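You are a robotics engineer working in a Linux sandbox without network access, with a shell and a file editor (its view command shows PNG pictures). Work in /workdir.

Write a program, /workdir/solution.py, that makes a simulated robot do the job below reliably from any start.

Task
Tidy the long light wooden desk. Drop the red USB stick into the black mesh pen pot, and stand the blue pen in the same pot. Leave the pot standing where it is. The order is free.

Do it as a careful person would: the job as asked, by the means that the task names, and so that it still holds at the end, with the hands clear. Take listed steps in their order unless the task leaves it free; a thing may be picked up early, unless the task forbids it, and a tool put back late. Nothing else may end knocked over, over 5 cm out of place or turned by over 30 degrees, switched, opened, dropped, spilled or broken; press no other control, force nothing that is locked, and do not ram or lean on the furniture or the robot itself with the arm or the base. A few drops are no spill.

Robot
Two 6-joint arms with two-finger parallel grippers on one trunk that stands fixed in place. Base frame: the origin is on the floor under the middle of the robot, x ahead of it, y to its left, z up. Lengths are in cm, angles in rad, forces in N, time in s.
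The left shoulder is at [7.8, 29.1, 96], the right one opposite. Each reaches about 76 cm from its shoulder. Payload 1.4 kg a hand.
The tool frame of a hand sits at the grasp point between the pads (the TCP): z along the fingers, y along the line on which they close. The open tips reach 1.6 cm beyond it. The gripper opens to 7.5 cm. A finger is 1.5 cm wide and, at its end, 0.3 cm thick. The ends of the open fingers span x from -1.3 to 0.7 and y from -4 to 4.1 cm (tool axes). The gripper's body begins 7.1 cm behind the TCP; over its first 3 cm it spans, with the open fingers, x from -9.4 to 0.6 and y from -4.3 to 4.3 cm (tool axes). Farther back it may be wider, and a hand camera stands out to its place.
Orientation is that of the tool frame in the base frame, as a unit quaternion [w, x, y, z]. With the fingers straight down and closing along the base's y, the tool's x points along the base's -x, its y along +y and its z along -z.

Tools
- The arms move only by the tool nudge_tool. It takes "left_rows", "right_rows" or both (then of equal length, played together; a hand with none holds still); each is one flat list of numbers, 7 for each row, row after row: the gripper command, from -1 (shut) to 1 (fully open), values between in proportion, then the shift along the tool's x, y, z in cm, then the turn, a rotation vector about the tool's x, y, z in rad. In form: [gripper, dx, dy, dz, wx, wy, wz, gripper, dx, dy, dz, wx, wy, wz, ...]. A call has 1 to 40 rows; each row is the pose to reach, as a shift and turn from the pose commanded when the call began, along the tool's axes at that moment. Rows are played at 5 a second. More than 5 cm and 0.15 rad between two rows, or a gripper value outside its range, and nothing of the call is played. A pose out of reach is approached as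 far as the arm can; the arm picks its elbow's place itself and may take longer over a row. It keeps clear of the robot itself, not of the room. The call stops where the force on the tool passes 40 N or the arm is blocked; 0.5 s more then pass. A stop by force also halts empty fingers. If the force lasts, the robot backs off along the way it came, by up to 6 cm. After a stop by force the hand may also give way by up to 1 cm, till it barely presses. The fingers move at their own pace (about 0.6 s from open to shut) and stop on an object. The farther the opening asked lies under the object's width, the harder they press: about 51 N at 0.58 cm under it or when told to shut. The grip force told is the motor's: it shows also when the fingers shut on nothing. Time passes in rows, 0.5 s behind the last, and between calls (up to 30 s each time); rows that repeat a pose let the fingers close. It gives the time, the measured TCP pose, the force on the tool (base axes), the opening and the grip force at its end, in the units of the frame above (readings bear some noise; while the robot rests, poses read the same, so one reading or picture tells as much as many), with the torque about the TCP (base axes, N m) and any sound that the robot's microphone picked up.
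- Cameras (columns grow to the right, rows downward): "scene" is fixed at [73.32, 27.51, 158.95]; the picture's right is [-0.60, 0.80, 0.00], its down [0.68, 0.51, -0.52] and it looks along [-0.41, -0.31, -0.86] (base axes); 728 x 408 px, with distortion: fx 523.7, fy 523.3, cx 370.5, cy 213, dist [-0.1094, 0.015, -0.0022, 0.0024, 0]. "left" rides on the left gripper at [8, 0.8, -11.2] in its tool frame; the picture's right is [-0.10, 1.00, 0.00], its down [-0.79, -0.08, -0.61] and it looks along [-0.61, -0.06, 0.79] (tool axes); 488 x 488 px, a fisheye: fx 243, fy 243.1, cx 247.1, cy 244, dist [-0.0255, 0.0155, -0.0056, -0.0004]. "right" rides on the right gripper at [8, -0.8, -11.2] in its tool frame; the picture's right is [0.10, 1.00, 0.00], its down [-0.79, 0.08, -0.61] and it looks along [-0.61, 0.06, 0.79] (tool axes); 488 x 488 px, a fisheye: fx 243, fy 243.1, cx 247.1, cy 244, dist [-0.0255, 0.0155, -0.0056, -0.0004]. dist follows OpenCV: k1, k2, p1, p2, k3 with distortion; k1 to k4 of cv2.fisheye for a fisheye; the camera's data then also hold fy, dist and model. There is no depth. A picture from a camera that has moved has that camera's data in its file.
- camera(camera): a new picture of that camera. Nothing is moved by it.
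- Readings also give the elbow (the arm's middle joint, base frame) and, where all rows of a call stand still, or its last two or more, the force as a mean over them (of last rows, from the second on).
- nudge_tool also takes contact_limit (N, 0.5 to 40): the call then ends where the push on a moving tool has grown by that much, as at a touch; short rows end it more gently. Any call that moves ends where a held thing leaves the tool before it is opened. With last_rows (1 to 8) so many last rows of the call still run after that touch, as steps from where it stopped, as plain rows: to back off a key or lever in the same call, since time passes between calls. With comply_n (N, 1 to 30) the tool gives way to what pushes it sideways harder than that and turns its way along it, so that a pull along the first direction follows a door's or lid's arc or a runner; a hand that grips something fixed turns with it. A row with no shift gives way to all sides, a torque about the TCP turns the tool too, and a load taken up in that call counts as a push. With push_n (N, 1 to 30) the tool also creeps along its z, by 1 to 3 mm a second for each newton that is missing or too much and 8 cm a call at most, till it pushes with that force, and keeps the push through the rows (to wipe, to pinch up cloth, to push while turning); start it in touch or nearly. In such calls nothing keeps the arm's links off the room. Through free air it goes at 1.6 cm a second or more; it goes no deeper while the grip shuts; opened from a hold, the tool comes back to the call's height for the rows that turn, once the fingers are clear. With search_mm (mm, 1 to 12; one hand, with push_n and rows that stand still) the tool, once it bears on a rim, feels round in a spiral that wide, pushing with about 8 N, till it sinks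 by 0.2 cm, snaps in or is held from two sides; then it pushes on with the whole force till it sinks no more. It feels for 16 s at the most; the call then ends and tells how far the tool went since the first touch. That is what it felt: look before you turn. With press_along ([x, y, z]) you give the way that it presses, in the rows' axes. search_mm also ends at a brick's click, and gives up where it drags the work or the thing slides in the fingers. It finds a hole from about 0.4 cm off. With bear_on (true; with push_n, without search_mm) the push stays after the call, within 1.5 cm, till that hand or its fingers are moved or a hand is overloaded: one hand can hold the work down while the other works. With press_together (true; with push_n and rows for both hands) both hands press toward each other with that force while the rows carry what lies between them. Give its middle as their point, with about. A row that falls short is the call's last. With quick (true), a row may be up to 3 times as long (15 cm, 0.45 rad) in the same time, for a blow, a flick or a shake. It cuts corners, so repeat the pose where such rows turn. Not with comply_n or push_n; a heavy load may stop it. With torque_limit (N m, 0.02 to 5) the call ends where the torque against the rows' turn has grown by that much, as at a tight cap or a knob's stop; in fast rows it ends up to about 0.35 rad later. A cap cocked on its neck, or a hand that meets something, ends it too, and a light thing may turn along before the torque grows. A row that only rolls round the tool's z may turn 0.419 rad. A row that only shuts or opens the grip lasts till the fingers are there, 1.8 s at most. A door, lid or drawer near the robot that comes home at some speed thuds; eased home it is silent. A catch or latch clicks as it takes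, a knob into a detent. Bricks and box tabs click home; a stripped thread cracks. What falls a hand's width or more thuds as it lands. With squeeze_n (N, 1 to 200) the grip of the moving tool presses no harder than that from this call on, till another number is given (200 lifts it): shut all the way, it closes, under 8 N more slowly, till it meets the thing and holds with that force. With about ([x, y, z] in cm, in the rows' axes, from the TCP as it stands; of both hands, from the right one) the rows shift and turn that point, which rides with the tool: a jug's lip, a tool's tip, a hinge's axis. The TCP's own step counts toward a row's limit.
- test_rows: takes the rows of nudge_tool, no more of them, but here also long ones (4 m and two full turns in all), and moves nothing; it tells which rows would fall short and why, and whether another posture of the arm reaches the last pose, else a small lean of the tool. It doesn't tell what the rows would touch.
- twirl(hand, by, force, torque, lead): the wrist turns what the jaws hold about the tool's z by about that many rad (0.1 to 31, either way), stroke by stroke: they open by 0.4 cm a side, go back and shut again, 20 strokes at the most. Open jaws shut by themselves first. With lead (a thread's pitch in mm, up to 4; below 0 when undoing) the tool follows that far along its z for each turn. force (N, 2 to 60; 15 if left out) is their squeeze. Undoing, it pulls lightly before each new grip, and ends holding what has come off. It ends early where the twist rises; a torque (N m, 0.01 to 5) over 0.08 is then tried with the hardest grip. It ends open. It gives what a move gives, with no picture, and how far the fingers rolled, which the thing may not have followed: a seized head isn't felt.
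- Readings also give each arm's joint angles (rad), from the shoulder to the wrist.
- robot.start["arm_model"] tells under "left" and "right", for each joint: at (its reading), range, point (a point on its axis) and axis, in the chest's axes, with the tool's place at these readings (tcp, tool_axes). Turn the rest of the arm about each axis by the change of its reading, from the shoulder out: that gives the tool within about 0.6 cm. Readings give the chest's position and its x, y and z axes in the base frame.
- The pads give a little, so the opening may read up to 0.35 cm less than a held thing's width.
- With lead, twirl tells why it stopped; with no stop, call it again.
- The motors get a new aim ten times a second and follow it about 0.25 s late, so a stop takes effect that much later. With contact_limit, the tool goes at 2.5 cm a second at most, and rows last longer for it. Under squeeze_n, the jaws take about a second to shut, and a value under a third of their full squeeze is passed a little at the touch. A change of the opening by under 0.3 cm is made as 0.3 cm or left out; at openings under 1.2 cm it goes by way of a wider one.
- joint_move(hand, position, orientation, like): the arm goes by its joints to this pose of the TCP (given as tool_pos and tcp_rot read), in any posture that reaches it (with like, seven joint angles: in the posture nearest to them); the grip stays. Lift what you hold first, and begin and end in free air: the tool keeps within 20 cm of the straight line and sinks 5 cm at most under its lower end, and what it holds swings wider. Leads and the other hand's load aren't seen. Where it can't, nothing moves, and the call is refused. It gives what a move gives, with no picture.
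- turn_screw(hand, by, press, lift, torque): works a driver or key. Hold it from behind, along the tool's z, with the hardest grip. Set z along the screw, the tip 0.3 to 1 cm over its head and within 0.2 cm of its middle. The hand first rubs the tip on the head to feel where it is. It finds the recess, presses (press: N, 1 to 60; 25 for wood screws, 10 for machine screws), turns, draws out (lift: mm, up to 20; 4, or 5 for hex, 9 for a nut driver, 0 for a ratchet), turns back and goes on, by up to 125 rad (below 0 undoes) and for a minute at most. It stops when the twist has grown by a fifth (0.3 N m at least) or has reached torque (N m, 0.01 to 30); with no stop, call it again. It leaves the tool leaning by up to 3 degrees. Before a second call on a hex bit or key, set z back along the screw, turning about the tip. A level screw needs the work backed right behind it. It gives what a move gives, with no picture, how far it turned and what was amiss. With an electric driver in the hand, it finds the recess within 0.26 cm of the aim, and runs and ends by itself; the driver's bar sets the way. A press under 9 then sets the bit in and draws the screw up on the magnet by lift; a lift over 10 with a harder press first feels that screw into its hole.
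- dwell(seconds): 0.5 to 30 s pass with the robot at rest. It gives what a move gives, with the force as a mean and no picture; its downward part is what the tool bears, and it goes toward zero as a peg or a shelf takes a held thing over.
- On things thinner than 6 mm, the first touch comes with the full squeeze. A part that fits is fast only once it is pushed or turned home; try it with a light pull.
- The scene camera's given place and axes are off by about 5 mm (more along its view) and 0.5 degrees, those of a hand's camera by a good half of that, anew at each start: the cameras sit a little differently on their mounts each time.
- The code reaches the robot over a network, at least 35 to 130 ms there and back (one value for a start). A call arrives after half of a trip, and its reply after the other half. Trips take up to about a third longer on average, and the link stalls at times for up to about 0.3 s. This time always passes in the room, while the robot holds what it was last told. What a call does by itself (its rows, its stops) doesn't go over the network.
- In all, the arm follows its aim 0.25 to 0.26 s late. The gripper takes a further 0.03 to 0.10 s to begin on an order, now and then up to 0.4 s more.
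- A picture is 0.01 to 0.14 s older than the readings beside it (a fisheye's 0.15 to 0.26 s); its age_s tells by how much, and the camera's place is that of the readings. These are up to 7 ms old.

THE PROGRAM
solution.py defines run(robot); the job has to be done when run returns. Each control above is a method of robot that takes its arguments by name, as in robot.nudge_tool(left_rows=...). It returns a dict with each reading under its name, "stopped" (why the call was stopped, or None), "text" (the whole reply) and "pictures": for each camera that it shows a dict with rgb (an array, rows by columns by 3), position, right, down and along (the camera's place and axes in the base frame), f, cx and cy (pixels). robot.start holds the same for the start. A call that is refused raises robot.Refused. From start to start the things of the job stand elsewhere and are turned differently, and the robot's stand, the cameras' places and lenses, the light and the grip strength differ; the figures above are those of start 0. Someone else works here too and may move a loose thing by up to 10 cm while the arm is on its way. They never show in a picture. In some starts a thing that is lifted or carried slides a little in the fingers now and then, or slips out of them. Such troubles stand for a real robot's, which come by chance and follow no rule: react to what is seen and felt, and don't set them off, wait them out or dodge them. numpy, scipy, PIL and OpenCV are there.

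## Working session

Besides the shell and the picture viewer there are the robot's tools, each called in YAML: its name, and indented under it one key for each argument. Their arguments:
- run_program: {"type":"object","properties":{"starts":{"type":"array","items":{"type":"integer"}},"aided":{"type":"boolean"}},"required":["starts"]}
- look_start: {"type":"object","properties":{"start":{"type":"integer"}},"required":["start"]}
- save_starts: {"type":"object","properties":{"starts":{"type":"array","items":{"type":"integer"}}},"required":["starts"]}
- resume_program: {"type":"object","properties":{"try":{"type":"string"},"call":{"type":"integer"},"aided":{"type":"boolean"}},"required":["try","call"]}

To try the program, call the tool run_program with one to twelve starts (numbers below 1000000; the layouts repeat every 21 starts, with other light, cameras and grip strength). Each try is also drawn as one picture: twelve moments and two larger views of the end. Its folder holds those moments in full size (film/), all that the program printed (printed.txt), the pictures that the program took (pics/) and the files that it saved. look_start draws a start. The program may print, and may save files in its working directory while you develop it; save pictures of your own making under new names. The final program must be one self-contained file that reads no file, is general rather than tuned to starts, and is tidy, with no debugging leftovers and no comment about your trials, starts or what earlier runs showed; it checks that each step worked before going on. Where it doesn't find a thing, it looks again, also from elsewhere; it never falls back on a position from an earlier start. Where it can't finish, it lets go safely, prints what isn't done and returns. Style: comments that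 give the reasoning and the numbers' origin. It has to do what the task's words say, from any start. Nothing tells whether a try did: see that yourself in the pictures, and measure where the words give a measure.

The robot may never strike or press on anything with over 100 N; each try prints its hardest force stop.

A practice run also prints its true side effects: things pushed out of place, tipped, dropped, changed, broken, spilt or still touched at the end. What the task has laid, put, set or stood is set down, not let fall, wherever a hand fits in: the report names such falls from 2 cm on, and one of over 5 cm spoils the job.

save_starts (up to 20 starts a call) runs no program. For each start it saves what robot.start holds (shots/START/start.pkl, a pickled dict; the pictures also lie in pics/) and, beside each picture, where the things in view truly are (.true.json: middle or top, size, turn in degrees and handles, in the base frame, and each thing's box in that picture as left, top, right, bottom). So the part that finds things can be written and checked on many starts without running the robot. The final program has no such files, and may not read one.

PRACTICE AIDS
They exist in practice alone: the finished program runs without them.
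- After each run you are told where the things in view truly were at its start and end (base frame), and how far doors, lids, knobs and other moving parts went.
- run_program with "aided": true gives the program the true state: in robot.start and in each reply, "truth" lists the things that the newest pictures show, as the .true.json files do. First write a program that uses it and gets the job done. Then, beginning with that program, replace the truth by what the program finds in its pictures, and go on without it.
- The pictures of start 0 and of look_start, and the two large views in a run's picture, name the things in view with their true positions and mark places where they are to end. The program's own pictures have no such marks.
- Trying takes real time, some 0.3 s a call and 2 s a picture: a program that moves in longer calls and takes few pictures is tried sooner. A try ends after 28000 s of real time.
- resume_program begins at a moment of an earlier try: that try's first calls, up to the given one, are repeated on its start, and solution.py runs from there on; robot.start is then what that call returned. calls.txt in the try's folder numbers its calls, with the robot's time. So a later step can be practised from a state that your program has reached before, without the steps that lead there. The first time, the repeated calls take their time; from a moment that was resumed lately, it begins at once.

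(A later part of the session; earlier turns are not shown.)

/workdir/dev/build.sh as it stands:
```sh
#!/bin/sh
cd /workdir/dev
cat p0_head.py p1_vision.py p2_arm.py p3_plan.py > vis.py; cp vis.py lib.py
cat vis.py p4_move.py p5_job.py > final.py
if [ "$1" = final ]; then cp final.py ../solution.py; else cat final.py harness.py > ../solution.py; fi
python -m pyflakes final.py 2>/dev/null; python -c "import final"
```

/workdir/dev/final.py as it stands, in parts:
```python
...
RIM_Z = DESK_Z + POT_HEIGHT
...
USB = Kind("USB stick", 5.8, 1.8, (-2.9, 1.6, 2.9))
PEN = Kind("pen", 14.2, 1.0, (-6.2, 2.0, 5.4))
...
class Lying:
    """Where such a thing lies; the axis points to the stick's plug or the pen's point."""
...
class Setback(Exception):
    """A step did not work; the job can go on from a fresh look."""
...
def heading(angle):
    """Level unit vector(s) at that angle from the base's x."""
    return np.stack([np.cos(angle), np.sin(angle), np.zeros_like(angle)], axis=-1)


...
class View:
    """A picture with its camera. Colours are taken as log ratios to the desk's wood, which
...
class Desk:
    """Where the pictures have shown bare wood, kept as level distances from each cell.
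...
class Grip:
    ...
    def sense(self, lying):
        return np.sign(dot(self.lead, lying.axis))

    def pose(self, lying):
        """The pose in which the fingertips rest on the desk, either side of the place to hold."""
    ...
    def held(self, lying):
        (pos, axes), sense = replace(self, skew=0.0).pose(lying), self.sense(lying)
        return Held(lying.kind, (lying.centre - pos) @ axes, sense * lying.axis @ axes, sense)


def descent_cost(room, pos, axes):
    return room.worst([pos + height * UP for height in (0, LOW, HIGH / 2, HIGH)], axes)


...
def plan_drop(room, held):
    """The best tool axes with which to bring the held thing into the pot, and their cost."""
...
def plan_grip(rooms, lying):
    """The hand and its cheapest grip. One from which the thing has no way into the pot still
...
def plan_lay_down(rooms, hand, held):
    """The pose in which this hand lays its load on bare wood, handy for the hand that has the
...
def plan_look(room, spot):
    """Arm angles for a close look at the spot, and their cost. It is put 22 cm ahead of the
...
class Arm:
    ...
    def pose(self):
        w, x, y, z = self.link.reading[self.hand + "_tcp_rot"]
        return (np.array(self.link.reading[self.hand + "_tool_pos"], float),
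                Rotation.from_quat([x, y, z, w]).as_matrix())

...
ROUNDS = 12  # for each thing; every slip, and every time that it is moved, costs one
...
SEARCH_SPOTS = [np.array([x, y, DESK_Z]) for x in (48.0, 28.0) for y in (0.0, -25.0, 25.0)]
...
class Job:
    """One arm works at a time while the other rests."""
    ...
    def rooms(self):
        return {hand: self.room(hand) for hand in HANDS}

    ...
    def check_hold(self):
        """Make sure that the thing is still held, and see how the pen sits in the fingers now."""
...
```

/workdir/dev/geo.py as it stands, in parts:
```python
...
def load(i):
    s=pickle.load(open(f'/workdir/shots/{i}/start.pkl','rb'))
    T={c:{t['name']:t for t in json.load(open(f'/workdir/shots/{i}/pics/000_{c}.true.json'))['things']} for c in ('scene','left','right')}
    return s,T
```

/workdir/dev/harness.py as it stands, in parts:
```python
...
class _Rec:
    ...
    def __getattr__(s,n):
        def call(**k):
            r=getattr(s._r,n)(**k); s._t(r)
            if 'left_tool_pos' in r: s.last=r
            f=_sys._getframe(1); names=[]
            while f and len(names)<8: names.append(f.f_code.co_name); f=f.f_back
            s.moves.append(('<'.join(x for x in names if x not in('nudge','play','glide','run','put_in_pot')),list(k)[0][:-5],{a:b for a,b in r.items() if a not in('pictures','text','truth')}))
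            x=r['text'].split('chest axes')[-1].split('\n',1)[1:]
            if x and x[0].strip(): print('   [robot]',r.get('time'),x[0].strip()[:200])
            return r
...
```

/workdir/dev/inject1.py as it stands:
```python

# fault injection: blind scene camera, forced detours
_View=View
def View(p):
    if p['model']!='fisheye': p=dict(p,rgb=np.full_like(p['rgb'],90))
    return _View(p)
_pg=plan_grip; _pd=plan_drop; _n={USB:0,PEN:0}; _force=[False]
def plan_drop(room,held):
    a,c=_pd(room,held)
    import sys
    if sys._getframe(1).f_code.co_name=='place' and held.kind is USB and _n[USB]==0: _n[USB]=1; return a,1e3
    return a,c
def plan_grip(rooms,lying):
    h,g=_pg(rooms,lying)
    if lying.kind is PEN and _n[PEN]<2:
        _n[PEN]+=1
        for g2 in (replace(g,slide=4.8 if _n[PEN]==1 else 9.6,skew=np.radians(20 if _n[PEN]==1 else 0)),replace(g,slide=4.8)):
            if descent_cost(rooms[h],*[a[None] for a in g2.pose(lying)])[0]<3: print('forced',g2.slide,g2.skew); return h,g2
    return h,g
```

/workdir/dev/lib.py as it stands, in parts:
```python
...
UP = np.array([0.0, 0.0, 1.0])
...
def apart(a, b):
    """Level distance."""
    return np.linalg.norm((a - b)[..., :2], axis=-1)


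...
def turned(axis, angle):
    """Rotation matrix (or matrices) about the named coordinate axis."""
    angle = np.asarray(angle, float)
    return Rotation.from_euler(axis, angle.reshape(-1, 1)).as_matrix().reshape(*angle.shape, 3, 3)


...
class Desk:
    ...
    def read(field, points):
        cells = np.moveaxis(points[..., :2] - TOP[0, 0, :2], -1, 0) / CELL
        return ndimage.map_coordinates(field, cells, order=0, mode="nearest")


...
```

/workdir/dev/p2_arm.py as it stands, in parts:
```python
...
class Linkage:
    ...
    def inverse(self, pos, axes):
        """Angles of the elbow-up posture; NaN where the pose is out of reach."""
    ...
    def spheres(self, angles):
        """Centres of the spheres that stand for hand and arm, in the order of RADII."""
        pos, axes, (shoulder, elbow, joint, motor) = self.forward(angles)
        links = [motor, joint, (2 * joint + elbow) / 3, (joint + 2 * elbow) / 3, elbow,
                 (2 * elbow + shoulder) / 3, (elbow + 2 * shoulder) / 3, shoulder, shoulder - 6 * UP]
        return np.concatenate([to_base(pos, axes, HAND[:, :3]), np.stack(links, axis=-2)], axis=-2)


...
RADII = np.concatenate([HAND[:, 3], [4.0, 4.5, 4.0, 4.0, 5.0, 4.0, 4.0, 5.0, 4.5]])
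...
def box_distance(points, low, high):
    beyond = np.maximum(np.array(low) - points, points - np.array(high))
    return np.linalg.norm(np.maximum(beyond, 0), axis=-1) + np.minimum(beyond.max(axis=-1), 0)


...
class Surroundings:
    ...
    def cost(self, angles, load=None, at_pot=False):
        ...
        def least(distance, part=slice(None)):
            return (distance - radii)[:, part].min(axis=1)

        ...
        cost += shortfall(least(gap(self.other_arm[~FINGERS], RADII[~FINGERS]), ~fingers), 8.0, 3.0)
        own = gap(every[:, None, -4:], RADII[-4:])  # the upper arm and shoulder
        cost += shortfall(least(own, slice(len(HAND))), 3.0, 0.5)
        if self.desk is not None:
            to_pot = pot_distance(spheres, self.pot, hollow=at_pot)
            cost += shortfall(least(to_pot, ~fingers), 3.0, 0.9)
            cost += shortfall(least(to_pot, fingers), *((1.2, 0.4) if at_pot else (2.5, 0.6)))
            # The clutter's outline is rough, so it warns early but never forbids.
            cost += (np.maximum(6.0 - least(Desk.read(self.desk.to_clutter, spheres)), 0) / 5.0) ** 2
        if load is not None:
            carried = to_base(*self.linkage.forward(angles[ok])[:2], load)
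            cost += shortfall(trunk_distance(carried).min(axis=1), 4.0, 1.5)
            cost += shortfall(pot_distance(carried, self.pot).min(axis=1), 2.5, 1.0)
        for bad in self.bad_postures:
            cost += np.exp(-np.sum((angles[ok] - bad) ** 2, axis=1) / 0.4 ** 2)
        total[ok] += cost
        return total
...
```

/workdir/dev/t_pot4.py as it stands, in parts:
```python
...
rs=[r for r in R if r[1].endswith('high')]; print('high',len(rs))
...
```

View /workdir/pics/h.png

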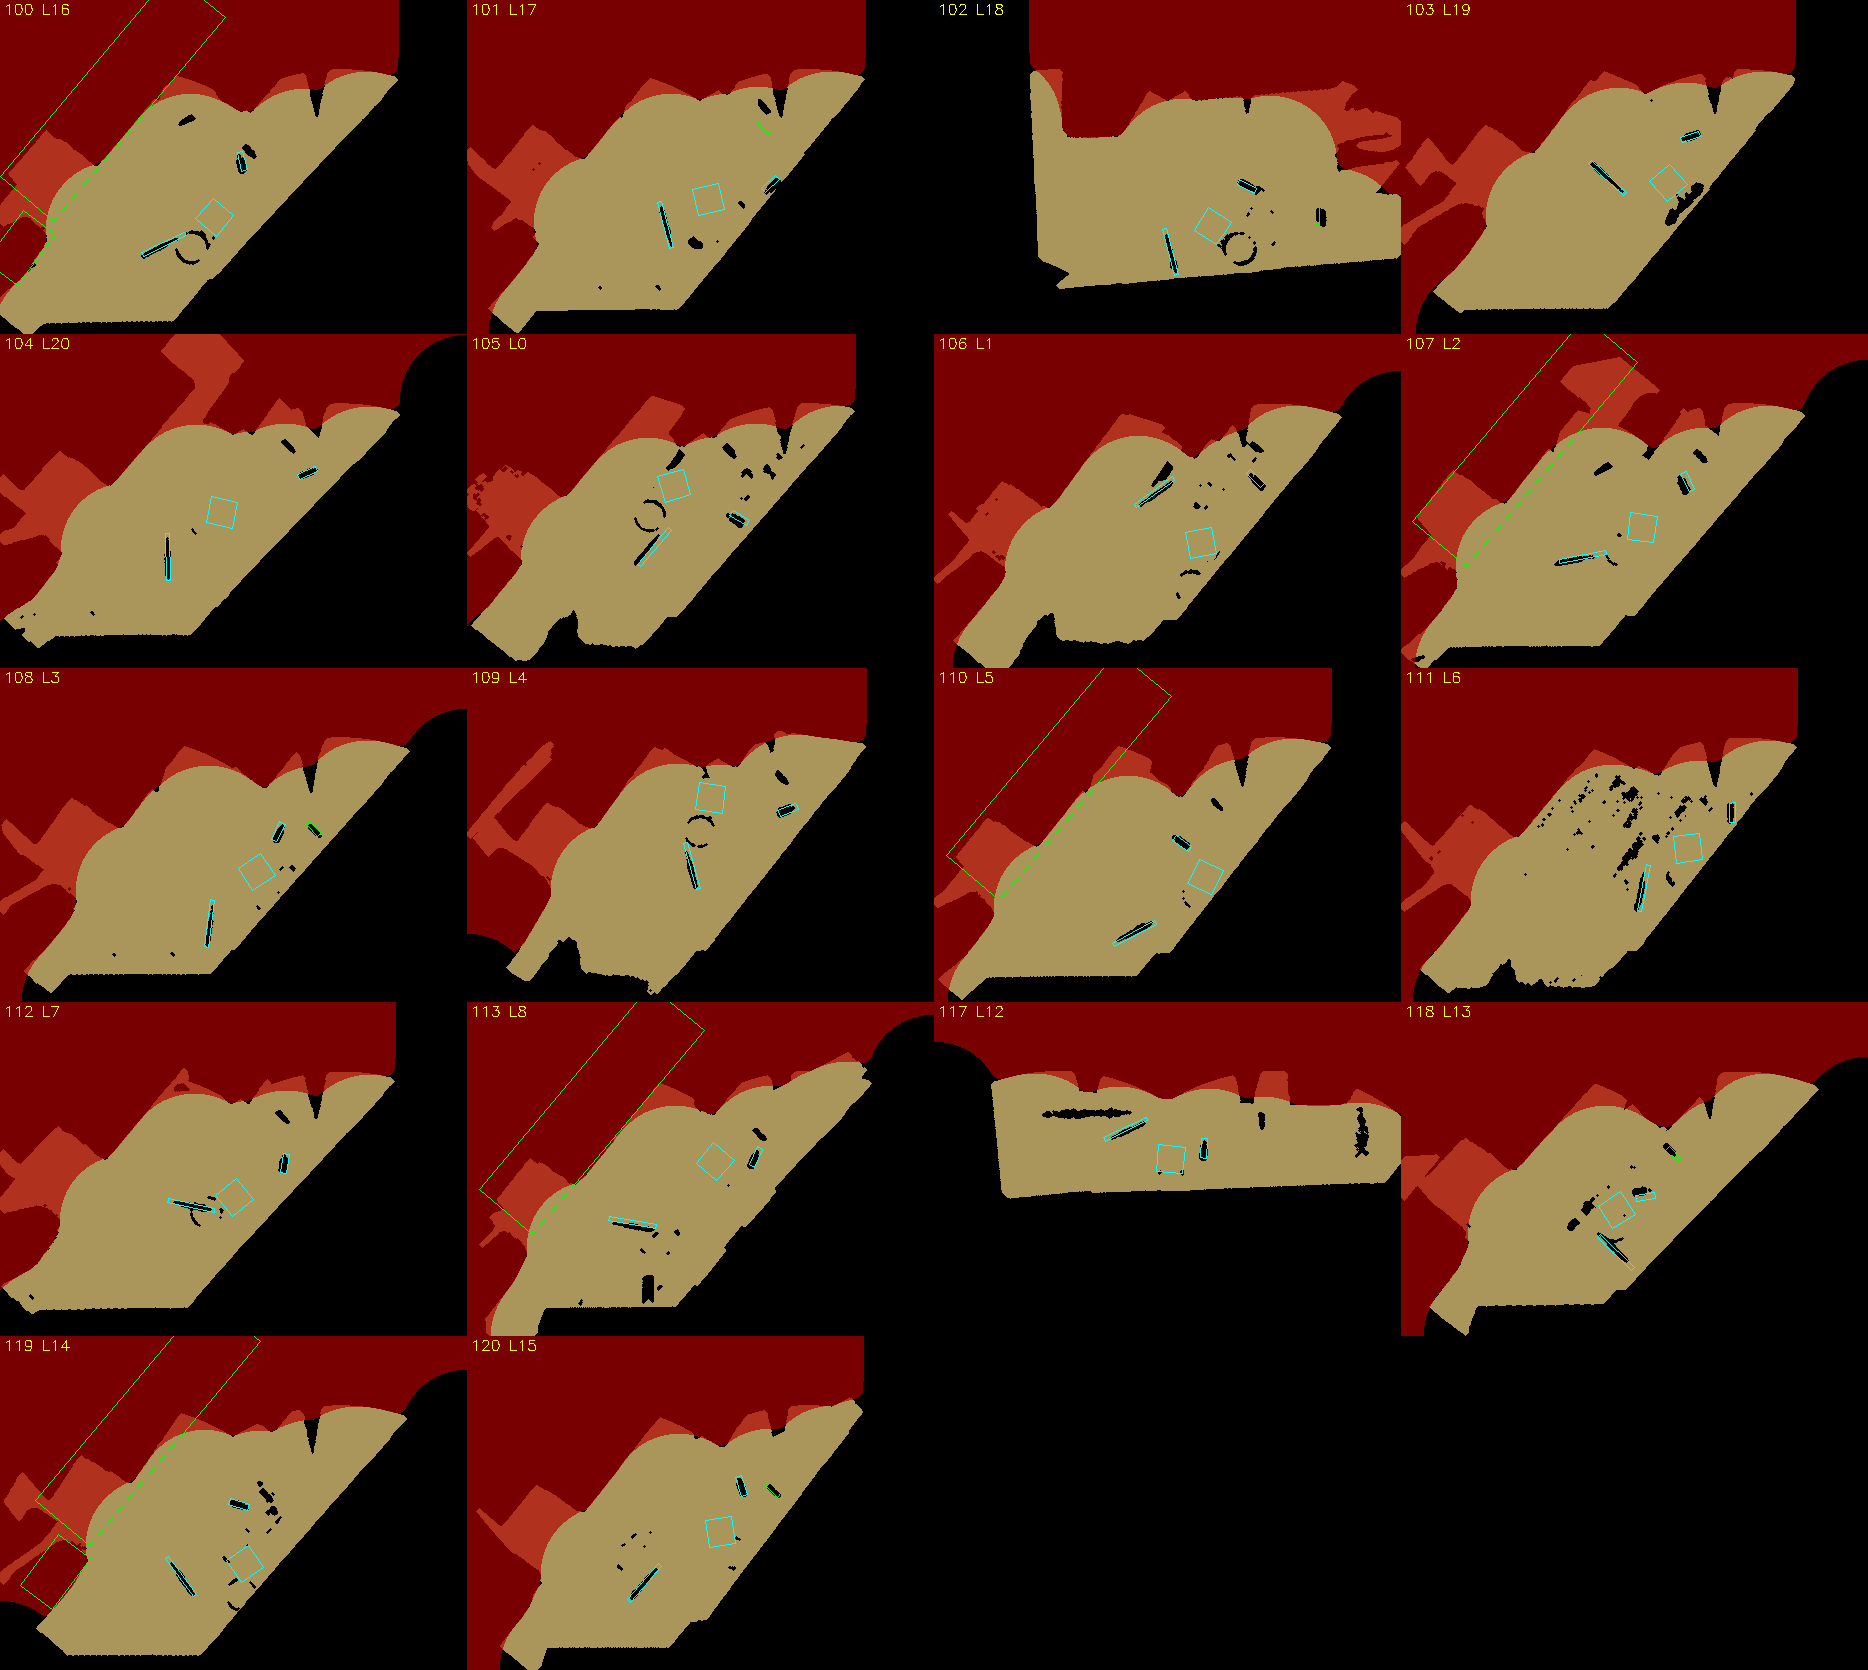

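```bash
cd /workdir/dev && cat > t_plan.py <<'E'
from final import *
from geo import load
import base,time,sys,glob,pickle
class R: pass
def job_for(i):
    s,T=load(i); r=R(); r.start=s; j=Job(r); T=T['scene']
    j.pot=np.array([*T['pen pot']['centre'][:2],RIM_Z]); V=[View(p) for p in s['pictures'].values()]
    for d in sorted(glob.glob('/workdir/runs/*')):
        if int(d.split('start')[-1])%21==i and '012' not in d[:18] and int(d[14:17])>=5:
            try: L=pickle.load(open(d+'/log.pkl','rb'))
            except Exception: continue
            es=[e for e in L if e['tag'].startswith('survey') or (e['tag']=='start' and e['cam']=='scene')]
            if len(es)>=4: V=[View(e['pic']) for e in es]
    j.desk=Desk(V,j.pot)
    return j,T
def one(i):
    j,T=job_for(i); rs=j.rooms(); t=time.time(); o=[]
    for k,n in ((USB,'usb stick'),(PEN,'pen')):
        ly=Lying(k,np.array(T[n]['centre']),heading(np.radians(T[n]['yaw'])))
        h,g=plan_grip(rs,ly); ax,c=plan_drop(rs[h],g.held(ly)); dc=descent_cost(rs[h],*[a[None] for a in g.pose(ly)])[0]
        p,a=plan_lay_down(rs,h,g.held(ly)); cen=p+a@g.held(ly).centre
        o.append(f"{h[0]} s{g.sense(ly):.0f} p{np.degrees(g.pitch):.0f} sd{np.degrees(g.side):.0f} sk{np.degrees(g.skew):.0f} sl{g.slide} c{dc:.2f} (drop {c:.2f} tilt {np.degrees(np.arccos(-ax[2,2])):.0f}) lay {cen[:2].round()}")
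    looks=[min(plan_look(r,sp)[1] for r in rs.values()) for sp in SEARCH_SPOTS]
    return f"{i} pot {j.pot[:2].round()} "+' | '.join(o)+f" looks {np.round(looks,1)}"
if __name__=='__main__':
    from multiprocessing import Pool
    print('\n'.join(Pool(2).map(one,range(21))))
E
time python t_plan.py
```

```text
0 pot [55.  8.] r s-1 p5 sd0 sk0 sl0.0 c0.00 (drop 0.28 tilt 40) lay [36.  8.] | l s-1 p-5 sd-6 sk0 sl0.0 c0.05 (drop 0.00 tilt 80) lay [36. 32.] looks [0. 0. 0. 0. 0. 0.]
1 pot [ 38. -10.] r s-1 p-15 sd0 sk0 sl0.0 c0.00 (drop 0.47 tilt 30) lay [36.  4.] | r s-1 p5 sd18 sk0 sl0.0 c0.20 (drop 0.02 tilt 70) lay [36. 12.] looks [0. 0. 0. 0. 0. 0.]
2 pot [42. -2.] r s-1 p-15 sd0 sk0 sl0.0 c0.08 (drop 0.47 tilt 30) lay [40. 12.] | l s1 p10 sd0 sk0 sl0.0 c0.02 (drop 0.00 tilt 65) lay [36. 28.] looks [0. 0. 0. 0. 0. 0.]
3 pot [39. -7.] r s-1 p5 sd-6 sk0 sl0.0 c0.83 (drop 0.28 tilt 40) lay [32. 12.] | l s-1 p15 sd0 sk0 sl0.0 c0.00 (drop 0.00 tilt 60) lay [32. 20.] looks [0. 0. 0. 0. 0. 0.]
4 pot [61. -3.] r s1 p5 sd0 sk0 sl0.0 c0.02 (drop 0.29 tilt 50) lay [32. 12.] | l s-1 p0 sd0 sk0 sl0.0 c0.05 (drop 0.02 tilt 75) lay [32. 16.] looks [0. 0. 0. 0. 0. 0.]
5 pot [ 38. -11.] l s-1 p5 sd6 sk0 sl0.0 c0.64 (drop 0.28 tilt 40) lay [36.  4.] | l s1 p10 sd6 sk0 sl0.0 c0.19 (drop 0.00 tilt 65) lay [32. 12.] looks [0. 0. 0. 0. 0. 0.]
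6 pot [ 46. -16.] r s1 p-15 sd0 sk0 sl0.0 c0.00 (drop 0.44 tilt 40) lay [32.  8.] | r s-1 p5 sd6 sk0 sl0.0 c0.04 (drop 0.00 tilt 70) lay [36. 16.] looks [0. 0. 0. 0. 0. 0.]
7 pot [42. -0.] r s-1 p-5 sd0 sk0 sl0.0 c0.00 (drop 0.37 tilt 40) lay [28. 12.] | l s-1 p10 sd0 sk0 sl0.0 c0.00 (drop 0.00 tilt 65) lay [32. 24.] looks [0. 0. 0. 0. 0. 0.]
8 pot [52. -4.] r s-1 p-10 sd0 sk0 sl0.0 c0.00 (drop 0.42 tilt 50) lay [40.  4.] | l s1 p10 sd0 sk0 sl0.0 c0.00 (drop 0.00 tilt 65) lay [28. -0.] looks [0. 0. 0. 0. 0. 0.]
9 pot [50. -9.] r s-1 p10 sd0 sk0 sl0.0 c0.08 (drop 0.24 tilt 40) lay [32.  4.] | l s-1 p0 sd0 sk0 sl0.0 c0.00 (drop 0.00 tilt 75) lay [32. 12.] looks [0. 0. 0. 0. 0. 0.]
10 pot [57.  4.] r s-1 p-10 sd-6 sk0 sl0.0 c0.21 (drop 0.42 tilt 50) lay [32. 12.] | r s-1 p10 sd0 sk0 sl0.0 c0.00 (drop 0.06 tilt 65) lay [32. 16.] looks [0. 0. 0. 0. 0. 0.]
11 pot [45. -1.] r s1 p10 sd6 sk0 sl0.0 c0.65 (drop 0.24 tilt 40) lay [36. 16.] | l s1 p10 sd0 sk0 sl0.0 c0.00 (drop 0.00 tilt 65) lay [36. 24.] looks [0. 0. 0. 0. 0. 0.]
12 pot [53. -1.] r s-1 p-15 sd-6 sk0 sl0.0 c0.30 (drop 0.47 tilt 30) lay [ 56. -24.] | l s-1 p15 sd6 sk-20 sl0.0 c0.05 (drop 0.00 tilt 60) lay [56. 32.] looks [0. 0. 0. 0. 0. 0.]
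13 pot [38.  5.] r s-1 p15 sd0 sk0 sl0.0 c0.07 (drop 0.20 tilt 40) lay [ 48. -12.] | l s-1 p10 sd6 sk0 sl0.0 c0.71 (drop 0.01 tilt 65) lay [36. -8.] looks [0. 0. 0. 0. 0. 0.]
14 pot [32. -3.] l s1 p5 sd6 sk0 sl0.0 c0.00 (drop 0.28 tilt 40) lay [36. 12.] | l s-1 p10 sd0 sk0 sl0.0 c0.00 (drop 0.01 tilt 65) lay [40. 16.] looks [0. 0. 0. 0. 0. 0.]
15 pot [41. -6.] r s-1 p-20 sd0 sk0 sl0.0 c0.01 (drop 0.49 tilt 30) lay [36.  8.] | l s-1 p10 sd0 sk0 sl0.0 c0.00 (drop 0.00 tilt 65) lay [40.  8.] looks [0. 0. 0. 0. 0. 0.]
16 pot [35.  6.] r s-1 p-15 sd0 sk0 sl0.0 c0.16 (drop 0.47 tilt 30) lay [48.  4.] | l s1 p5 sd-12 sk0 sl0.0 c0.83 (drop 0.04 tilt 70) lay [32. 32.] looks [0. 0. 0. 0. 0. 0.]
17 pot [40. -2.] r s1 p5 sd0 sk0 sl0.0 c0.00 (drop 0.28 tilt 40) lay [28. 16.] | l s1 p10 sd0 sk0 sl0.0 c0.00 (drop 0.00 tilt 65) lay [32. 24.] looks [0. 0. 0. 0. 0. 0.]
18 pot [ 32. -14.] r s1 p5 sd0 sk0 sl0.0 c0.00 (drop 0.34 tilt 40) lay [36.  4.] | l s-1 p10 sd0 sk0 sl0.0 c0.00 (drop 0.00 tilt 65) lay [32. 12.] looks [0. 0. 0. 0. 0. 0.]
19 pot [ 45. -10.] r s1 p0 sd-12 sk0 sl0.0 c0.02 (drop 0.32 tilt 40) lay [36.  4.] | l s1 p0 sd0 sk0 sl0.0 c0.00 (drop 0.00 tilt 75) lay [32. 16.] looks [0. 0. 0. 0. 0. 0.]
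20 pot [47.  4.] r s1 p5 sd6 sk0 sl0.0 c0.00 (drop 0.28 tilt 40) lay [32. 12.] | l s-1 p10 sd0 sk0 sl0.0 c0.00 (drop 0.00 tilt 65) lay [40. 28.] looks [0. 0. 0. 0. 0. 0.]
real	0m35.487s
user	1m0.307s
sys	0m1.786s
```

```bash
cd /workdir/dev && cat > t_tv.py <<'E'
from t_plan import *
from multiprocessing import Pool
def f(i):
    j,T=job_for(i); rs=j.rooms(); rng=np.random.default_rng(i); out=[]
    s,TT=load(i); t={}
    for c in TT: t.update(TT[c])
    tv=t['thick old television']; c=np.array(tv['centre']); Rz=turned('z',np.radians(tv['yaw'])); h=np.array(tv['size'])/2
    dist=lambda p: box_distance((p-c)@Rz,-h,h)
    n=0
    while n<14:
        ly=Lying(PEN,np.array([rng.uniform(20,62),rng.uniform(5,48),70.5]),heading(rng.uniform(0,6.3)))
        pts=ly.centre+np.outer(np.linspace(-.5,.5,9)*14.2,ly.axis); d=dist(pts+5*UP).min()
        if not 2<d<14 or apart(pts,j.pot).min()<6: continue
        n+=1
        try: hd,g=plan_grip(rs,ly)
        except Setback: out.append((i,round(d,1),None)); continue
        p,a=g.pose(ly); lk=rs[hd].linkage
        cl=min((dist(lk.spheres(lk.inverse(p+z*UP,a)))-RADII).min() for z in (0,6,12))
        an,_=plan_look(rs[hd],ly.centre); cl2=(dist(lk.spheres(an))-RADII).min()
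        out.append((i,round(float(d),1),ly.centre[:2].round().tolist(),hd[0],round(np.degrees(g.pitch)),round(np.degrees(g.side)),round(np.degrees(g.skew)),float(g.slide),'clear',round(float(cl),1),round(float(cl2),1)))
    return out
if __name__=='__main__':
    for r in sorted(sum(Pool().map(f,(2,8,14,16)),[]),key=lambda r:r[1]): print(r)
E
time python t_tv.py
```

```text
(8, 2.5, [41.0, 29.0], 'l', 15, 0, 0, 0.0, 'clear', 6.3, 6.1)
(8, 2.7, [45.0, 33.0], 'l', 0, -12, 0, 0.0, 'clear', -1.6, 4.8)
(8, 2.7, [46.0, 25.0], 'l', 15, 0, 0, 0.0, 'clear', 7.3, 10.8)
(2, 3.1, [22.0, 47.0], 'l', -5, -18, 0, 0.0, 'clear', -8.5, 2.1)
(14, 3.3, [37.0, 36.0], 'l', 15, 0, 0, 0.0, 'clear', 3.5, 3.8)
(14, 3.5, [44.0, 25.0], 'l', 20, 0, 20, 0.0, 'clear', 8.3, 5.6)
(16, 3.5, [42.0, 38.0], 'l', 15, 0, 0, 0.0, 'clear', 4.5, 8.0)
(16, 3.9, [46.0, 30.0], 'l', -10, -6, 0, 0.0, 'clear', -2.2, 5.7)
(14, 4.2, [40.0, 30.0], 'l', -10, -6, 0, 0.0, 'clear', -1.6, 4.5)
(8, 4.4, [39.0, 36.0], 'l', 15, -12, 0, 0.0, 'clear', 3.0, 9.5)
(14, 4.4, [52.0, 25.0], 'l', -5, -12, 0, 0.0, 'clear', 1.3, 5.6)
(16, 4.4, [41.0, 38.0], 'l', 20, 6, -20, 0.0, 'clear', 2.0, 4.0)
(14, 4.6, [32.0, 33.0], 'l', 10, 0, 0, 0.0, 'clear', 7.4, 8.5)
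(2, 5.9, [46.0, 27.0], 'l', 0, -6, 0, 0.0, 'clear', -0.2, 3.9)
(14, 6.0, [29.0, 40.0], 'l', 15, 12, 0, 0.0, 'clear', 5.3, 13.5)
(2, 6.2, [38.0, 34.0], 'l', 5, -6, 0, 0.0, 'clear', -0.7, 2.7)
(16, 6.2, [37.0, 34.0], 'l', 20, 6, 20, 0.0, 'clear', 11.2, 7.8)
(14, 6.3, [57.0, 12.0], 'l', -5, 6, 0, 9.6, 'clear', 5.6, 6.5)
(14, 6.4, [29.0, 46.0], 'l', 20, -12, 0, 0.0, 'clear', 4.0, 9.3)
(2, 6.9, [42.0, 31.0], 'l', 10, 0, 0, 0.0, 'clear', 2.7, 3.5)
(2, 6.9, [20.0, 44.0], 'l', -5, -12, 0, 0.0, 'clear', -3.4, -0.2)
(2, 7.1, [60.0, 8.0], 'l', -5, 18, 0, 0.0, 'clear', 1.2, 9.9)
(8, 7.2, [50.0, 19.0], 'l', 0, 0, 0, 0.0, 'clear', 6.8, 7.3)
(8, 7.3, [22.0, 46.0], 'l', 20, 6, 20, 0.0, 'clear', 7.0, 2.7)
(8, 7.3, [30.0, 32.0], 'l', -10, 6, 0, 0.0, 'clear', -1.2, 11.2)
(14, 7.3, [27.0, 40.0], 'l', 20, 6, 20, 0.0, 'clear', 8.6, 14.1)
(8, 7.6, [37.0, 32.0], 'l', -5, -6, 0, 0.0, 'clear', 1.3, 5.8)
(14, 7.6, [51.0, 13.0], 'l', 10, 0, 0, 0.0, 'clear', 10.7, 9.2)
(14, 7.6, [60.0, 6.0], 'l', -5, -18, 0, 0.0, 'clear', 8.0, 10.7)
(8, 7.9, [37.0, 26.0], 'l', -10, -6, 0, 0.0, 'clear', 1.9, 10.2)
(16, 8.1, [25.0, 45.0], 'l', 10, 6, 0, 0.0, 'clear', 8.2, 8.3)
(8, 8.3, [57.0, 14.0], 'l', -10, -6, 0, 9.6, 'clear', 6.3, 6.7)
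(2, 8.8, [34.0, 27.0], 'l', 10, 0, 0, 0.0, 'clear', 11.5, 4.5)
(16, 8.8, [35.0, 33.0], 'l', -10, 0, 0, 0.0, 'clear', 1.1, 10.4)
(2, 9.3, [55.0, 10.0], 'l', -15, 12, 0, 0.0, 'clear', 2.4, 10.4)
(16, 10.1, [44.0, 24.0], 'l', -10, 0, 0, 0.0, 'clear', 3.5, 6.7)
(2, 10.2, [43.0, 17.0], 'l', 15, 0, 0, 0.0, 'clear', 14.7, 11.6)
(8, 10.2, [62.0, 10.0], 'l', -20, -6, 0, 9.6, 'clear', 5.9, 7.1)
(8, 10.3, [38.0, 21.0], 'l', 10, 0, 0, 0.0, 'clear', 13.5, 10.0)
(16, 10.3, [23.0, 48.0], 'l', 15, 6, 0, 0.0, 'clear', 8.7, 6.1)
(8, 10.5, [46.0, 15.0], 'l', 10, 0, 0, 0.0, 'clear', 13.9, 12.5)
(14, 11.2, [58.0, 11.0], 'l', -10, 0, 0, 9.6, 'clear', 5.4, 7.9)
(16, 11.2, [46.0, 21.0], 'l', -5, 0, 0, 0.0, 'clear', 3.4, 13.2)
(16, 11.3, [35.0, 32.0], 'l', -5, -6, 0, 0.0, 'clear', 4.0, 11.8)
(16, 11.6, [26.0, 43.0], 'l', 5, 0, 0, 0.0, 'clear', 1.2, 0.8)
(2, 12.0, [54.0, 10.0], 'r', 10, 18, -20, 0.0, 'clear', 14.2, 19.7)
(14, 12.0, [52.0, 12.0], 'l', -10, -6, 0, 0.0, 'clear', 11.0, 9.6)
(16, 12.0, [54.0, 13.0], 'l', 10, -6, 0, 0.0, 'clear', 15.2, 13.3)
(14, 12.2, [41.0, 15.0], 'l', 0, 0, 0, 0.0, 'clear', 2.8, 14.2)
(2, 12.3, [49.0, 10.0], 'l', 0, 6, 0, 0.0, 'clear', 3.3, 14.1)
(2, 12.8, [36.0, 24.0], 'l', 10, 0, 0, 0.0, 'clear', 1.1, 6.2)
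(8, 12.8, [42.0, 14.0], 'l', 10, 0, 0, 0.0, 'clear', 16.1, 14.8)
(2, 13.3, [24.0, 31.0], 'l', 5, 0, 0, 0.0, 'clear', -0.0, 9.8)
(16, 13.4, [23.0, 36.0], 'l', 0, -6, 0, 0.0, 'clear', 0.7, 6.4)
(2, 13.7, [61.0, 7.0], 'l', -20, 0, 0, 9.6, 'clear', 7.7, 10.2)
(16, 13.8, [48.0, 20.0], 'l', 0, 0, 0, 0.0, 'clear', 12.8, 12.6)
real	0m14.776s
user	0m28.138s
sys	0m0.783s
```

```bash
cd /workdir/dev && python - <<'E'
s=open('p2_arm.py').read()
s=s.replace("(np.maximum(6.0 - least(Desk.read(self.desk.to_clutter, spheres)), 0) / 5.0) ** 2","(np.maximum(7.0 - least(Desk.read(self.desk.to_clutter, spheres)), 0) / 3.0) ** 2")
open('p2_arm.py','w').write(s)
E
./build.sh; python t_plan.py | cut -c1-190; python t_tv.py | awk -F"'clear'," '{split($2,a,","); if (a[1]+0<4) print}'
```

```text
0 pot [55.  8.] r s-1 p5 sd0 sk0 sl0.0 c0.00 (drop 0.28 tilt 40) lay [36.  8.] | l s-1 p-5 sd-6 sk0 sl0.0 c0.05 (drop 0.00 tilt 80) lay [36. 32.] looks [0. 0. 0. 0. 0. 0.]
1 pot [ 38. -10.] r s-1 p-15 sd0 sk0 sl0.0 c0.17 (drop 0.47 tilt 30) lay [36.  4.] | r s-1 p5 sd18 sk0 sl0.0 c0.20 (drop 0.02 tilt 70) lay [36. 12.] looks [0. 0. 0. 0. 0. 0.]
2 pot [42. -2.] r s-1 p-20 sd0 sk0 sl0.0 c0.02 (drop 0.49 tilt 30) lay [40. 12.] | l s1 p10 sd0 sk0 sl0.0 c0.02 (drop 0.00 tilt 65) lay [36. 28.] looks [0. 0. 0. 0. 0. 0.]
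3 pot [39. -7.] r s-1 p0 sd-12 sk0 sl0.0 c1.27 (drop 0.33 tilt 40) lay [36.  8.] | l s-1 p15 sd0 sk0 sl0.0 c0.00 (drop 0.00 tilt 60) lay [32. 20.] looks [0. 0. 0. 0. 0. 0.]
4 pot [61. -3.] r s1 p5 sd0 sk0 sl0.0 c0.02 (drop 0.29 tilt 50) lay [ 52. -12.] | l s-1 p0 sd0 sk0 sl0.0 c0.05 (drop 0.15 tilt 80) lay [36. 16.] looks [0. 0. 0. 0. 0. 0.]
5 pot [ 38. -11.] r s-1 p0 sd6 sk0 sl0.0 c0.75 (drop 0.32 tilt 40) lay [36.  4.] | l s1 p10 sd6 sk0 sl0.0 c0.19 (drop 0.00 tilt 65) lay [32. 12.] looks [0. 0. 0. 0. 0. 0.]
6 pot [ 46. -16.] r s1 p-15 sd-6 sk0 sl0.0 c0.01 (drop 0.44 tilt 40) lay [32.  8.] | r s-1 p5 sd6 sk0 sl0.0 c0.04 (drop 0.00 tilt 70) lay [36. 16.] looks [0. 0. 0. 0. 0. 0.]
7 pot [42. -0.] r s-1 p-5 sd0 sk0 sl0.0 c0.00 (drop 0.37 tilt 40) lay [28. 12.] | l s-1 p10 sd0 sk0 sl0.0 c0.00 (drop 0.00 tilt 65) lay [32. 24.] looks [0. 0. 0. 0. 0. 0.]
8 pot [52. -4.] r s-1 p-10 sd0 sk0 sl0.0 c0.00 (drop 0.42 tilt 50) lay [40.  4.] | l s1 p10 sd0 sk0 sl0.0 c0.00 (drop 0.00 tilt 65) lay [28. -0.] looks [0. 0. 0. 0. 0. 0.]
9 pot [50. -9.] r s-1 p10 sd0 sk0 sl0.0 c0.08 (drop 0.24 tilt 40) lay [32.  4.] | l s-1 p0 sd0 sk0 sl0.0 c0.00 (drop 0.00 tilt 75) lay [32. 12.] looks [0. 0. 0. 0. 0. 0.]
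10 pot [57.  4.] r s-1 p-10 sd-6 sk0 sl0.0 c0.21 (drop 0.42 tilt 50) lay [32. 12.] | r s-1 p10 sd0 sk0 sl0.0 c0.00 (drop 0.22 tilt 70) lay [32. 16.] looks [0. 0. 0. 0. 0. 0.]
11 pot [45. -1.] r s1 p10 sd12 sk0 sl0.0 c0.92 (drop 0.24 tilt 40) lay [36. 16.] | l s1 p10 sd0 sk0 sl0.0 c0.00 (drop 0.00 tilt 65) lay [36. 24.] looks [0. 0. 0. 0. 0. 0.]
12 pot [53. -1.] r s-1 p-15 sd-6 sk0 sl0.0 c0.30 (drop 0.47 tilt 30) lay [ 56. -20.] | l s-1 p20 sd6 sk-20 sl0.0 c0.21 (drop 0.00 tilt 55) lay [56. 32.] looks [0. 0. 0. 0. 0. 0.]
13 pot [38.  5.] r s-1 p15 sd0 sk0 sl0.0 c0.07 (drop 0.20 tilt 40) lay [ 48. -12.] | l s-1 p10 sd6 sk0 sl0.0 c0.71 (drop 0.01 tilt 65) lay [36. -8.] looks [0. 0. 0. 0. 0. 0.]
14 pot [32. -3.] l s1 p5 sd6 sk0 sl0.0 c0.00 (drop 0.28 tilt 40) lay [36. 12.] | l s-1 p10 sd0 sk0 sl0.0 c0.00 (drop 0.01 tilt 65) lay [40. 20.] looks [0. 0. 0. 0. 0. 0.]
15 pot [41. -6.] r s-1 p-25 sd0 sk0 sl0.0 c0.00 (drop 0.50 tilt 30) lay [36.  8.] | l s-1 p10 sd0 sk0 sl0.0 c0.00 (drop 0.00 tilt 65) lay [40.  8.] looks [0. 0. 0. 0. 0. 0.]
16 pot [35.  6.] r s-1 p-15 sd0 sk0 sl0.0 c0.18 (drop 0.47 tilt 30) lay [48.  4.] | l s1 p5 sd-12 sk0 sl0.0 c0.83 (drop 0.04 tilt 70) lay [32. 32.] looks [0. 0. 0. 0. 0. 0.]
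17 pot [40. -2.] r s1 p5 sd0 sk0 sl0.0 c0.00 (drop 0.28 tilt 40) lay [28. 16.] | l s1 p10 sd0 sk0 sl0.0 c0.00 (drop 0.00 tilt 65) lay [32. 24.] looks [0. 0. 0. 0. 0. 0.]
18 pot [ 32. -14.] r s1 p5 sd0 sk0 sl0.0 c0.00 (drop 0.34 tilt 40) lay [36.  4.] | l s-1 p10 sd0 sk0 sl0.0 c0.00 (drop 0.00 tilt 65) lay [32. 12.] looks [0. 0. 0. 0. 0. 0.]
19 pot [ 45. -10.] r s1 p0 sd-12 sk0 sl0.0 c0.04 (drop 0.32 tilt 40) lay [36.  4.] | l s-1 p10 sd-6 sk0 sl0.0 c0.00 (drop 0.00 tilt 65) lay [32. 16.] looks [0. 0. 0. 0. 0. 0.]
20 pot [47.  4.] r s1 p5 sd6 sk0 sl0.0 c0.00 (drop 0.28 tilt 40) lay [32. 12.] | l s-1 p10 sd0 sk0 sl0.0 c0.00 (drop 0.00 tilt 65) lay [40. 28.] looks [0. 0. 0. 0. 0. 0.]
(8, 2.7, [45.0, 33.0], 'l', 15, 18, -20, 0.0, 'clear', -1.4, 7.9)
(2, 3.1, [22.0, 47.0], 'l', -10, -18, 0, 0.0, 'clear', -7.5, 10.0)
(14, 4.2, [40.0, 30.0], 'l', -15, -12, 0, 0.0, 'clear', 0.1, 4.5)
(8, 4.4, [39.0, 36.0], 'l', 15, -12, 0, 0.0, 'clear', 3.0, 9.5)
(14, 4.4, [52.0, 25.0], 'l', -5, -12, 0, 0.0, 'clear', 1.3, 5.6)
(16, 4.4, [41.0, 38.0], 'l', 15, 6, -20, 0.0, 'clear', 2.0, 8.3)
(2, 5.9, [46.0, 27.0], 'l', 0, -12, 0, 0.0, 'clear', 1.2, 3.9)
(2, 6.2, [38.0, 34.0], 'l', 5, -12, 0, 0.0, 'clear', 1.3, 2.7)
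(2, 6.9, [42.0, 31.0], 'l', 15, 0, 0, 0.0, 'clear', 3.1, 3.5)
(2, 6.9, [20.0, 44.0], 'l', -25, -18, 20, 4.8, 'clear', 1.6, 5.8)
(2, 7.1, [60.0, 8.0], 'l', -10, 18, 0, 0.0, 'clear', 2.0, 9.9)
(8, 7.6, [37.0, 32.0], 'l', -10, -12, 0, 0.0, 'clear', 3.4, 7.5)
(2, 9.3, [55.0, 10.0], 'l', -15, 12, 0, 0.0, 'clear', 2.4, 10.4)
(16, 11.6, [26.0, 43.0], 'l', 5, -6, 0, 0.0, 'clear', 3.1, 9.6)
(2, 12.8, [36.0, 24.0], 'l', 10, 0, 0, 0.0, 'clear', 1.1, 6.2)
(2, 13.3, [24.0, 31.0], 'l', 0, 0, 0, 0.0, 'clear', 1.4, 9.8)
(16, 13.4, [23.0, 36.0], 'l', -5, -6, 0, 0.0, 'clear', 2.3, 6.4)
```

```bash
cd /workdir/dev && sed -i "s/if x and x\[0\].strip(): print/if x and x[0].strip() and 'so far' not in x[0]: print/" harness.py && ./build.sh && cat final.py inject1.py harness.py > ../solution.py
```

```text
(no output)
```

run_program:
  starts: [128,149,155,156,157,158]

```text
start 128: the program ran to its end; ended at 181 s after 117 calls; force stops 0; side effects: none; picture: runs/013_start128/film.png
truly, at the start (base frame, cm): usb stick middle [55.9, -15.9, 70.4], turned 25.0 degrees; pen pot middle [42.1, -2.3, 74.9], turned 173.0 degrees; pen middle [33.3, 15.6, 70.5], turned -80.0 degrees; thick old television middle [67.7, 32.7, 99.0], turned -40.0 degrees
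truly, at the end (base frame, cm): usb stick middle [43.2, -2.1, 70.8], turned 97.0 degrees; pen pot middle [42.1, -2.4, 74.9], turned 173.0 degrees; pen middle [42.5, -2.6, 76.2], turned 139.0 degrees; thick old television middle [67.7, 32.7, 99.0], turned -40.0 degrees; pink plastic box middle [22.3, 60.5, 75.5], turned 53.0 degrees
The USB stick: it was laid down for a better grip.
The USB stick: it was moved while the hand came down.
The USB stick is in the pot.
The pen is in the pot.

start 149: the program ran to its end; ended at 242 s after 162 calls; force stops 0; side effects: none; picture: runs/013_start149/film.png
truly, at the start (base frame, cm): usb stick middle [55.9, -15.9, 70.4], turned 25.0 degrees; pen pot middle [42.1, -2.3, 74.9], turned 173.0 degrees; pen middle [33.3, 15.6, 70.5], turned -80.0 degrees
truly, at the end (base frame, cm): usb stick middle [41.0, -3.1, 71.3], turned -69.0 degrees; pen pot middle [42.1, -2.4, 74.9], turned 173.0 degrees; pen middle [42.9, -2.7, 76.3], turned -52.0 degrees; thick old television middle [67.7, 32.7, 99.0], turned -40.0 degrees; pink plastic box middle [22.3, 60.5, 75.5], turned 53.0 degrees
The USB stick: it was laid down for a better grip.
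The USB stick is in the pot.
forced 4.8 0.0
The pen: it was laid down for a better grip.
forced 9.6 0.0
The pen: it was laid down for a better grip.
The pen is in the pot.

start 155: the program ran to its end; ended at 200 s after 142 calls; force stops 0; side effects: none; picture: runs/013_start155/film.png
truly, at the start (base frame, cm): usb stick middle [53.7, -16.6, 70.4], turned -24.0 degrees; pen pot middle [52.3, -4.4, 74.9], turned 50.0 degrees; pen middle [34.1, 20.5, 70.5], turned 81.0 degrees; thick old television middle [67.7, 32.7, 99.0], turned -40.0 degrees
truly, at the end (base frame, cm): usb stick middle [52.8, -4.4, 70.8], turned 27.0 degrees; pen pot middle [52.3, -4.4, 74.9], turned 50.0 degrees; pen middle [52.8, -4.7, 76.2], turned 139.0 degrees; thick old television middle [67.7, 32.7, 99.0], turned -40.0 degrees; pink plastic box middle [22.3, 60.5, 75.5], turned 53.0 degrees; aa battery middle [61.2, -18.3, 70.7], turned 45.0 degrees
The USB stick: it was moved while the hand came down.
The USB stick: it was laid down for a better grip.
The USB stick is in the pot.
forced 4.8 0.3490658503988659
The pen: it was laid down for a better grip.
forced 9.6 0.0
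The pen is in the pot.

start 156: the program ran to its end; ended at 236 s after 158 calls; force stops 0; side effects: none; picture: runs/013_start156/film.png
truly, at the start (base frame, cm): usb stick middle [57.2, -24.5, 70.4], turned -94.0 degrees; pen pot middle [50.1, -9.0, 74.9], turned -147.0 degrees; pen middle [43.1, 10.7, 70.5], turned 6.0 degrees
truly, at the end (base frame, cm): usb stick middle [49.4, -8.3, 70.8], turned -121.0 degrees; pen pot middle [50.2, -9.0, 74.9], turned -146.0 degrees; pen middle [50.9, -8.9, 76.4], turned 38.0 degrees; pink plastic box middle [25.8, 56.9, 75.5], turned 53.0 degrees; thick old television middle [71.2, 29.2, 99.0], turned -40.0 degrees
The USB stick: it was moved while the hand came down.
The USB stick: it was laid down for a better grip.
The USB stick is in the pot.
forced 4.8 0.3490658503988659
The pen: it was laid down for a better grip.
forced 9.6 0.0
The pen is in the pot.

start 157: the program ran to its end; ended at 234 s after 169 calls; force stops 0; side effects: none; picture: runs/013_start157/film.png
truly, at the start (base frame, cm): usb stick middle [56.1, -11.4, 70.4], turned -39.0 degrees; pen pot middle [57.0, 4.2, 74.9], turned 99.0 degrees; pen middle [36.6, 4.9, 70.5], turned -41.0 degrees
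truly, at the end (base frame, cm): usb stick middle [56.5, 2.8, 71.3], turned -30.0 degrees; pen pot middle [57.1, 4.2, 74.9], turned 99.0 degrees; pen middle [58.9, 5.4, 77.1], turned 49.0 degrees
The USB stick: it was moved while the hand came down.
The USB stick: it was laid down for a better grip.
The USB stick is in the pot.
forced 4.8 0.3490658503988659
The pen: it was laid down for a better grip.
forced 9.6 0.0
The pen: it was laid down for a better grip.
The pen is in the pot.

start 158: the program ran to its end; ended at 242 s after 167 calls; force stops 0; side effects: none; picture: runs/013_start158/film.png
truly, at the start (base frame, cm): usb stick middle [59.6, -12.2, 70.4], turned -50.0 degrees; pen pot middle [45.0, -0.6, 74.9], turned -25.0 degrees; pen middle [31.5, 3.2, 70.5], turned 76.0 degrees
truly, at the end (base frame, cm): usb stick middle [44.0, -1.0, 70.8], turned 101.0 degrees; pen pot middle [45.0, -0.6, 74.9], turned -25.0 degrees; pen middle [45.4, -0.9, 76.3], turned 123.0 degrees; pink plastic box middle [29.4, 53.4, 75.5], turned 53.0 degrees; aa battery middle [59.6, -23.4, 70.7], turned 45.0 degrees
The USB stick: it was laid down for a better grip.
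   [robot] 99.8 heard: thud
The USB stick is in the pot.
forced 4.8 0.3490658503988659
The pen: it was laid down for a better grip.
forced 9.6 0.0
The pen: it was laid down for a better grip.
The pen is in the pot.
```

View /workdir/runs/013_start157/film.png

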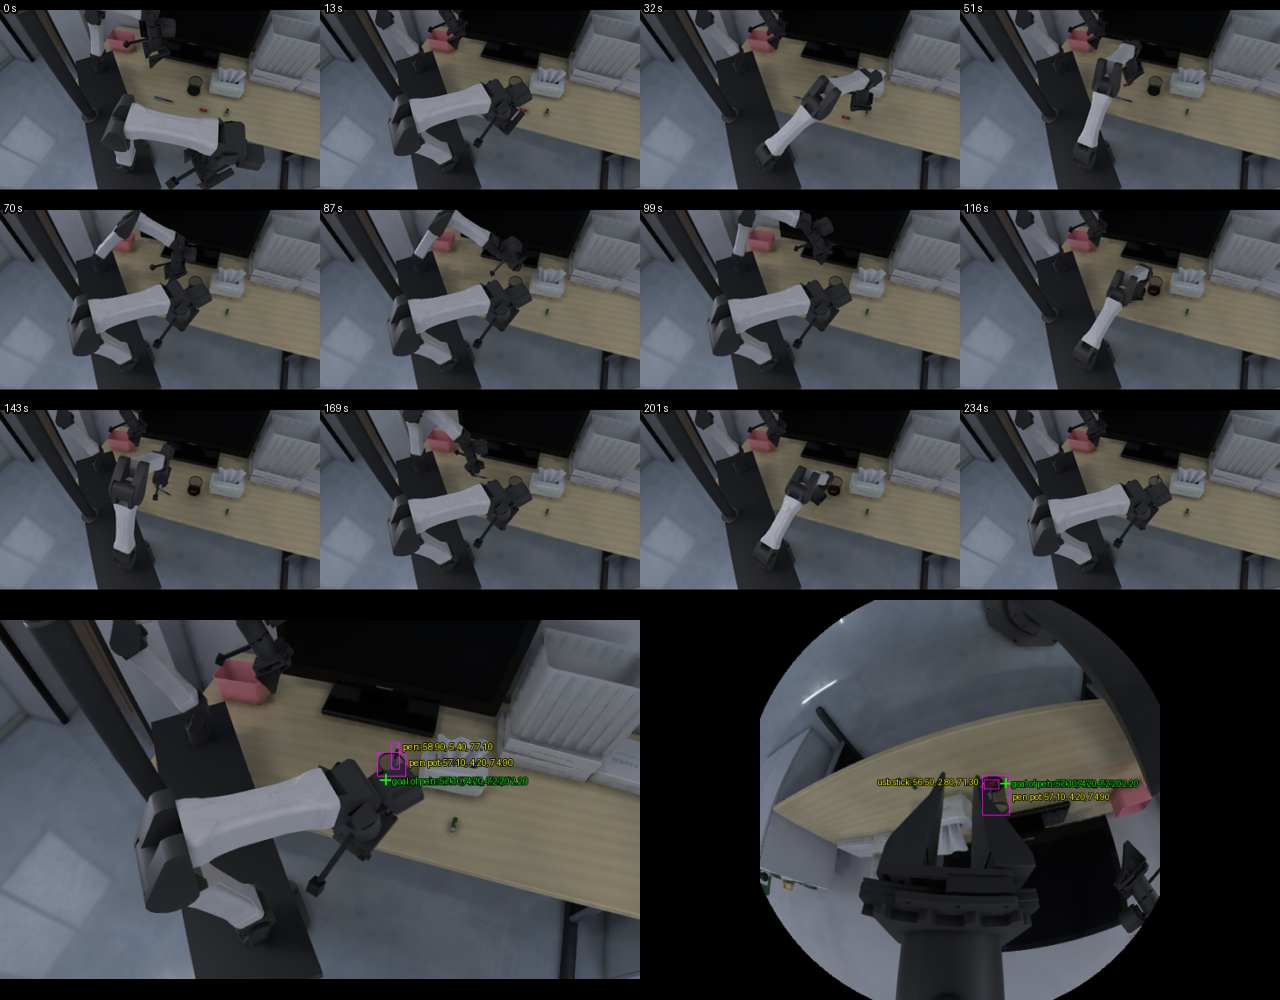

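```bash
cd /workdir/dev && cat > inject2.py <<'E'

# fault injection: the pot is believed 8 cm off; or the pen can never be placed
_survey=Job.survey; _sight=Job.sight_pot; ROUNDS=12
def survey(self):
    _survey(self); a=(self.pot[0]*7)%6.28; self.pot=self.pot+8*heading(a); print('pot believed at',self.pot.round(1))
Job.survey=survey
_place=Job.place
def place(self):
    if self.held.kind is PEN and self.link.robot.start['left_tool_pos'][0]%1<0.5:
        global ROUNDS
        self.check_hold(); raise Setback('injected')
    _place(self)
Job.place=place
E
cat final.py inject2.py harness.py > ../solution.py
```

```text
(no output)
```

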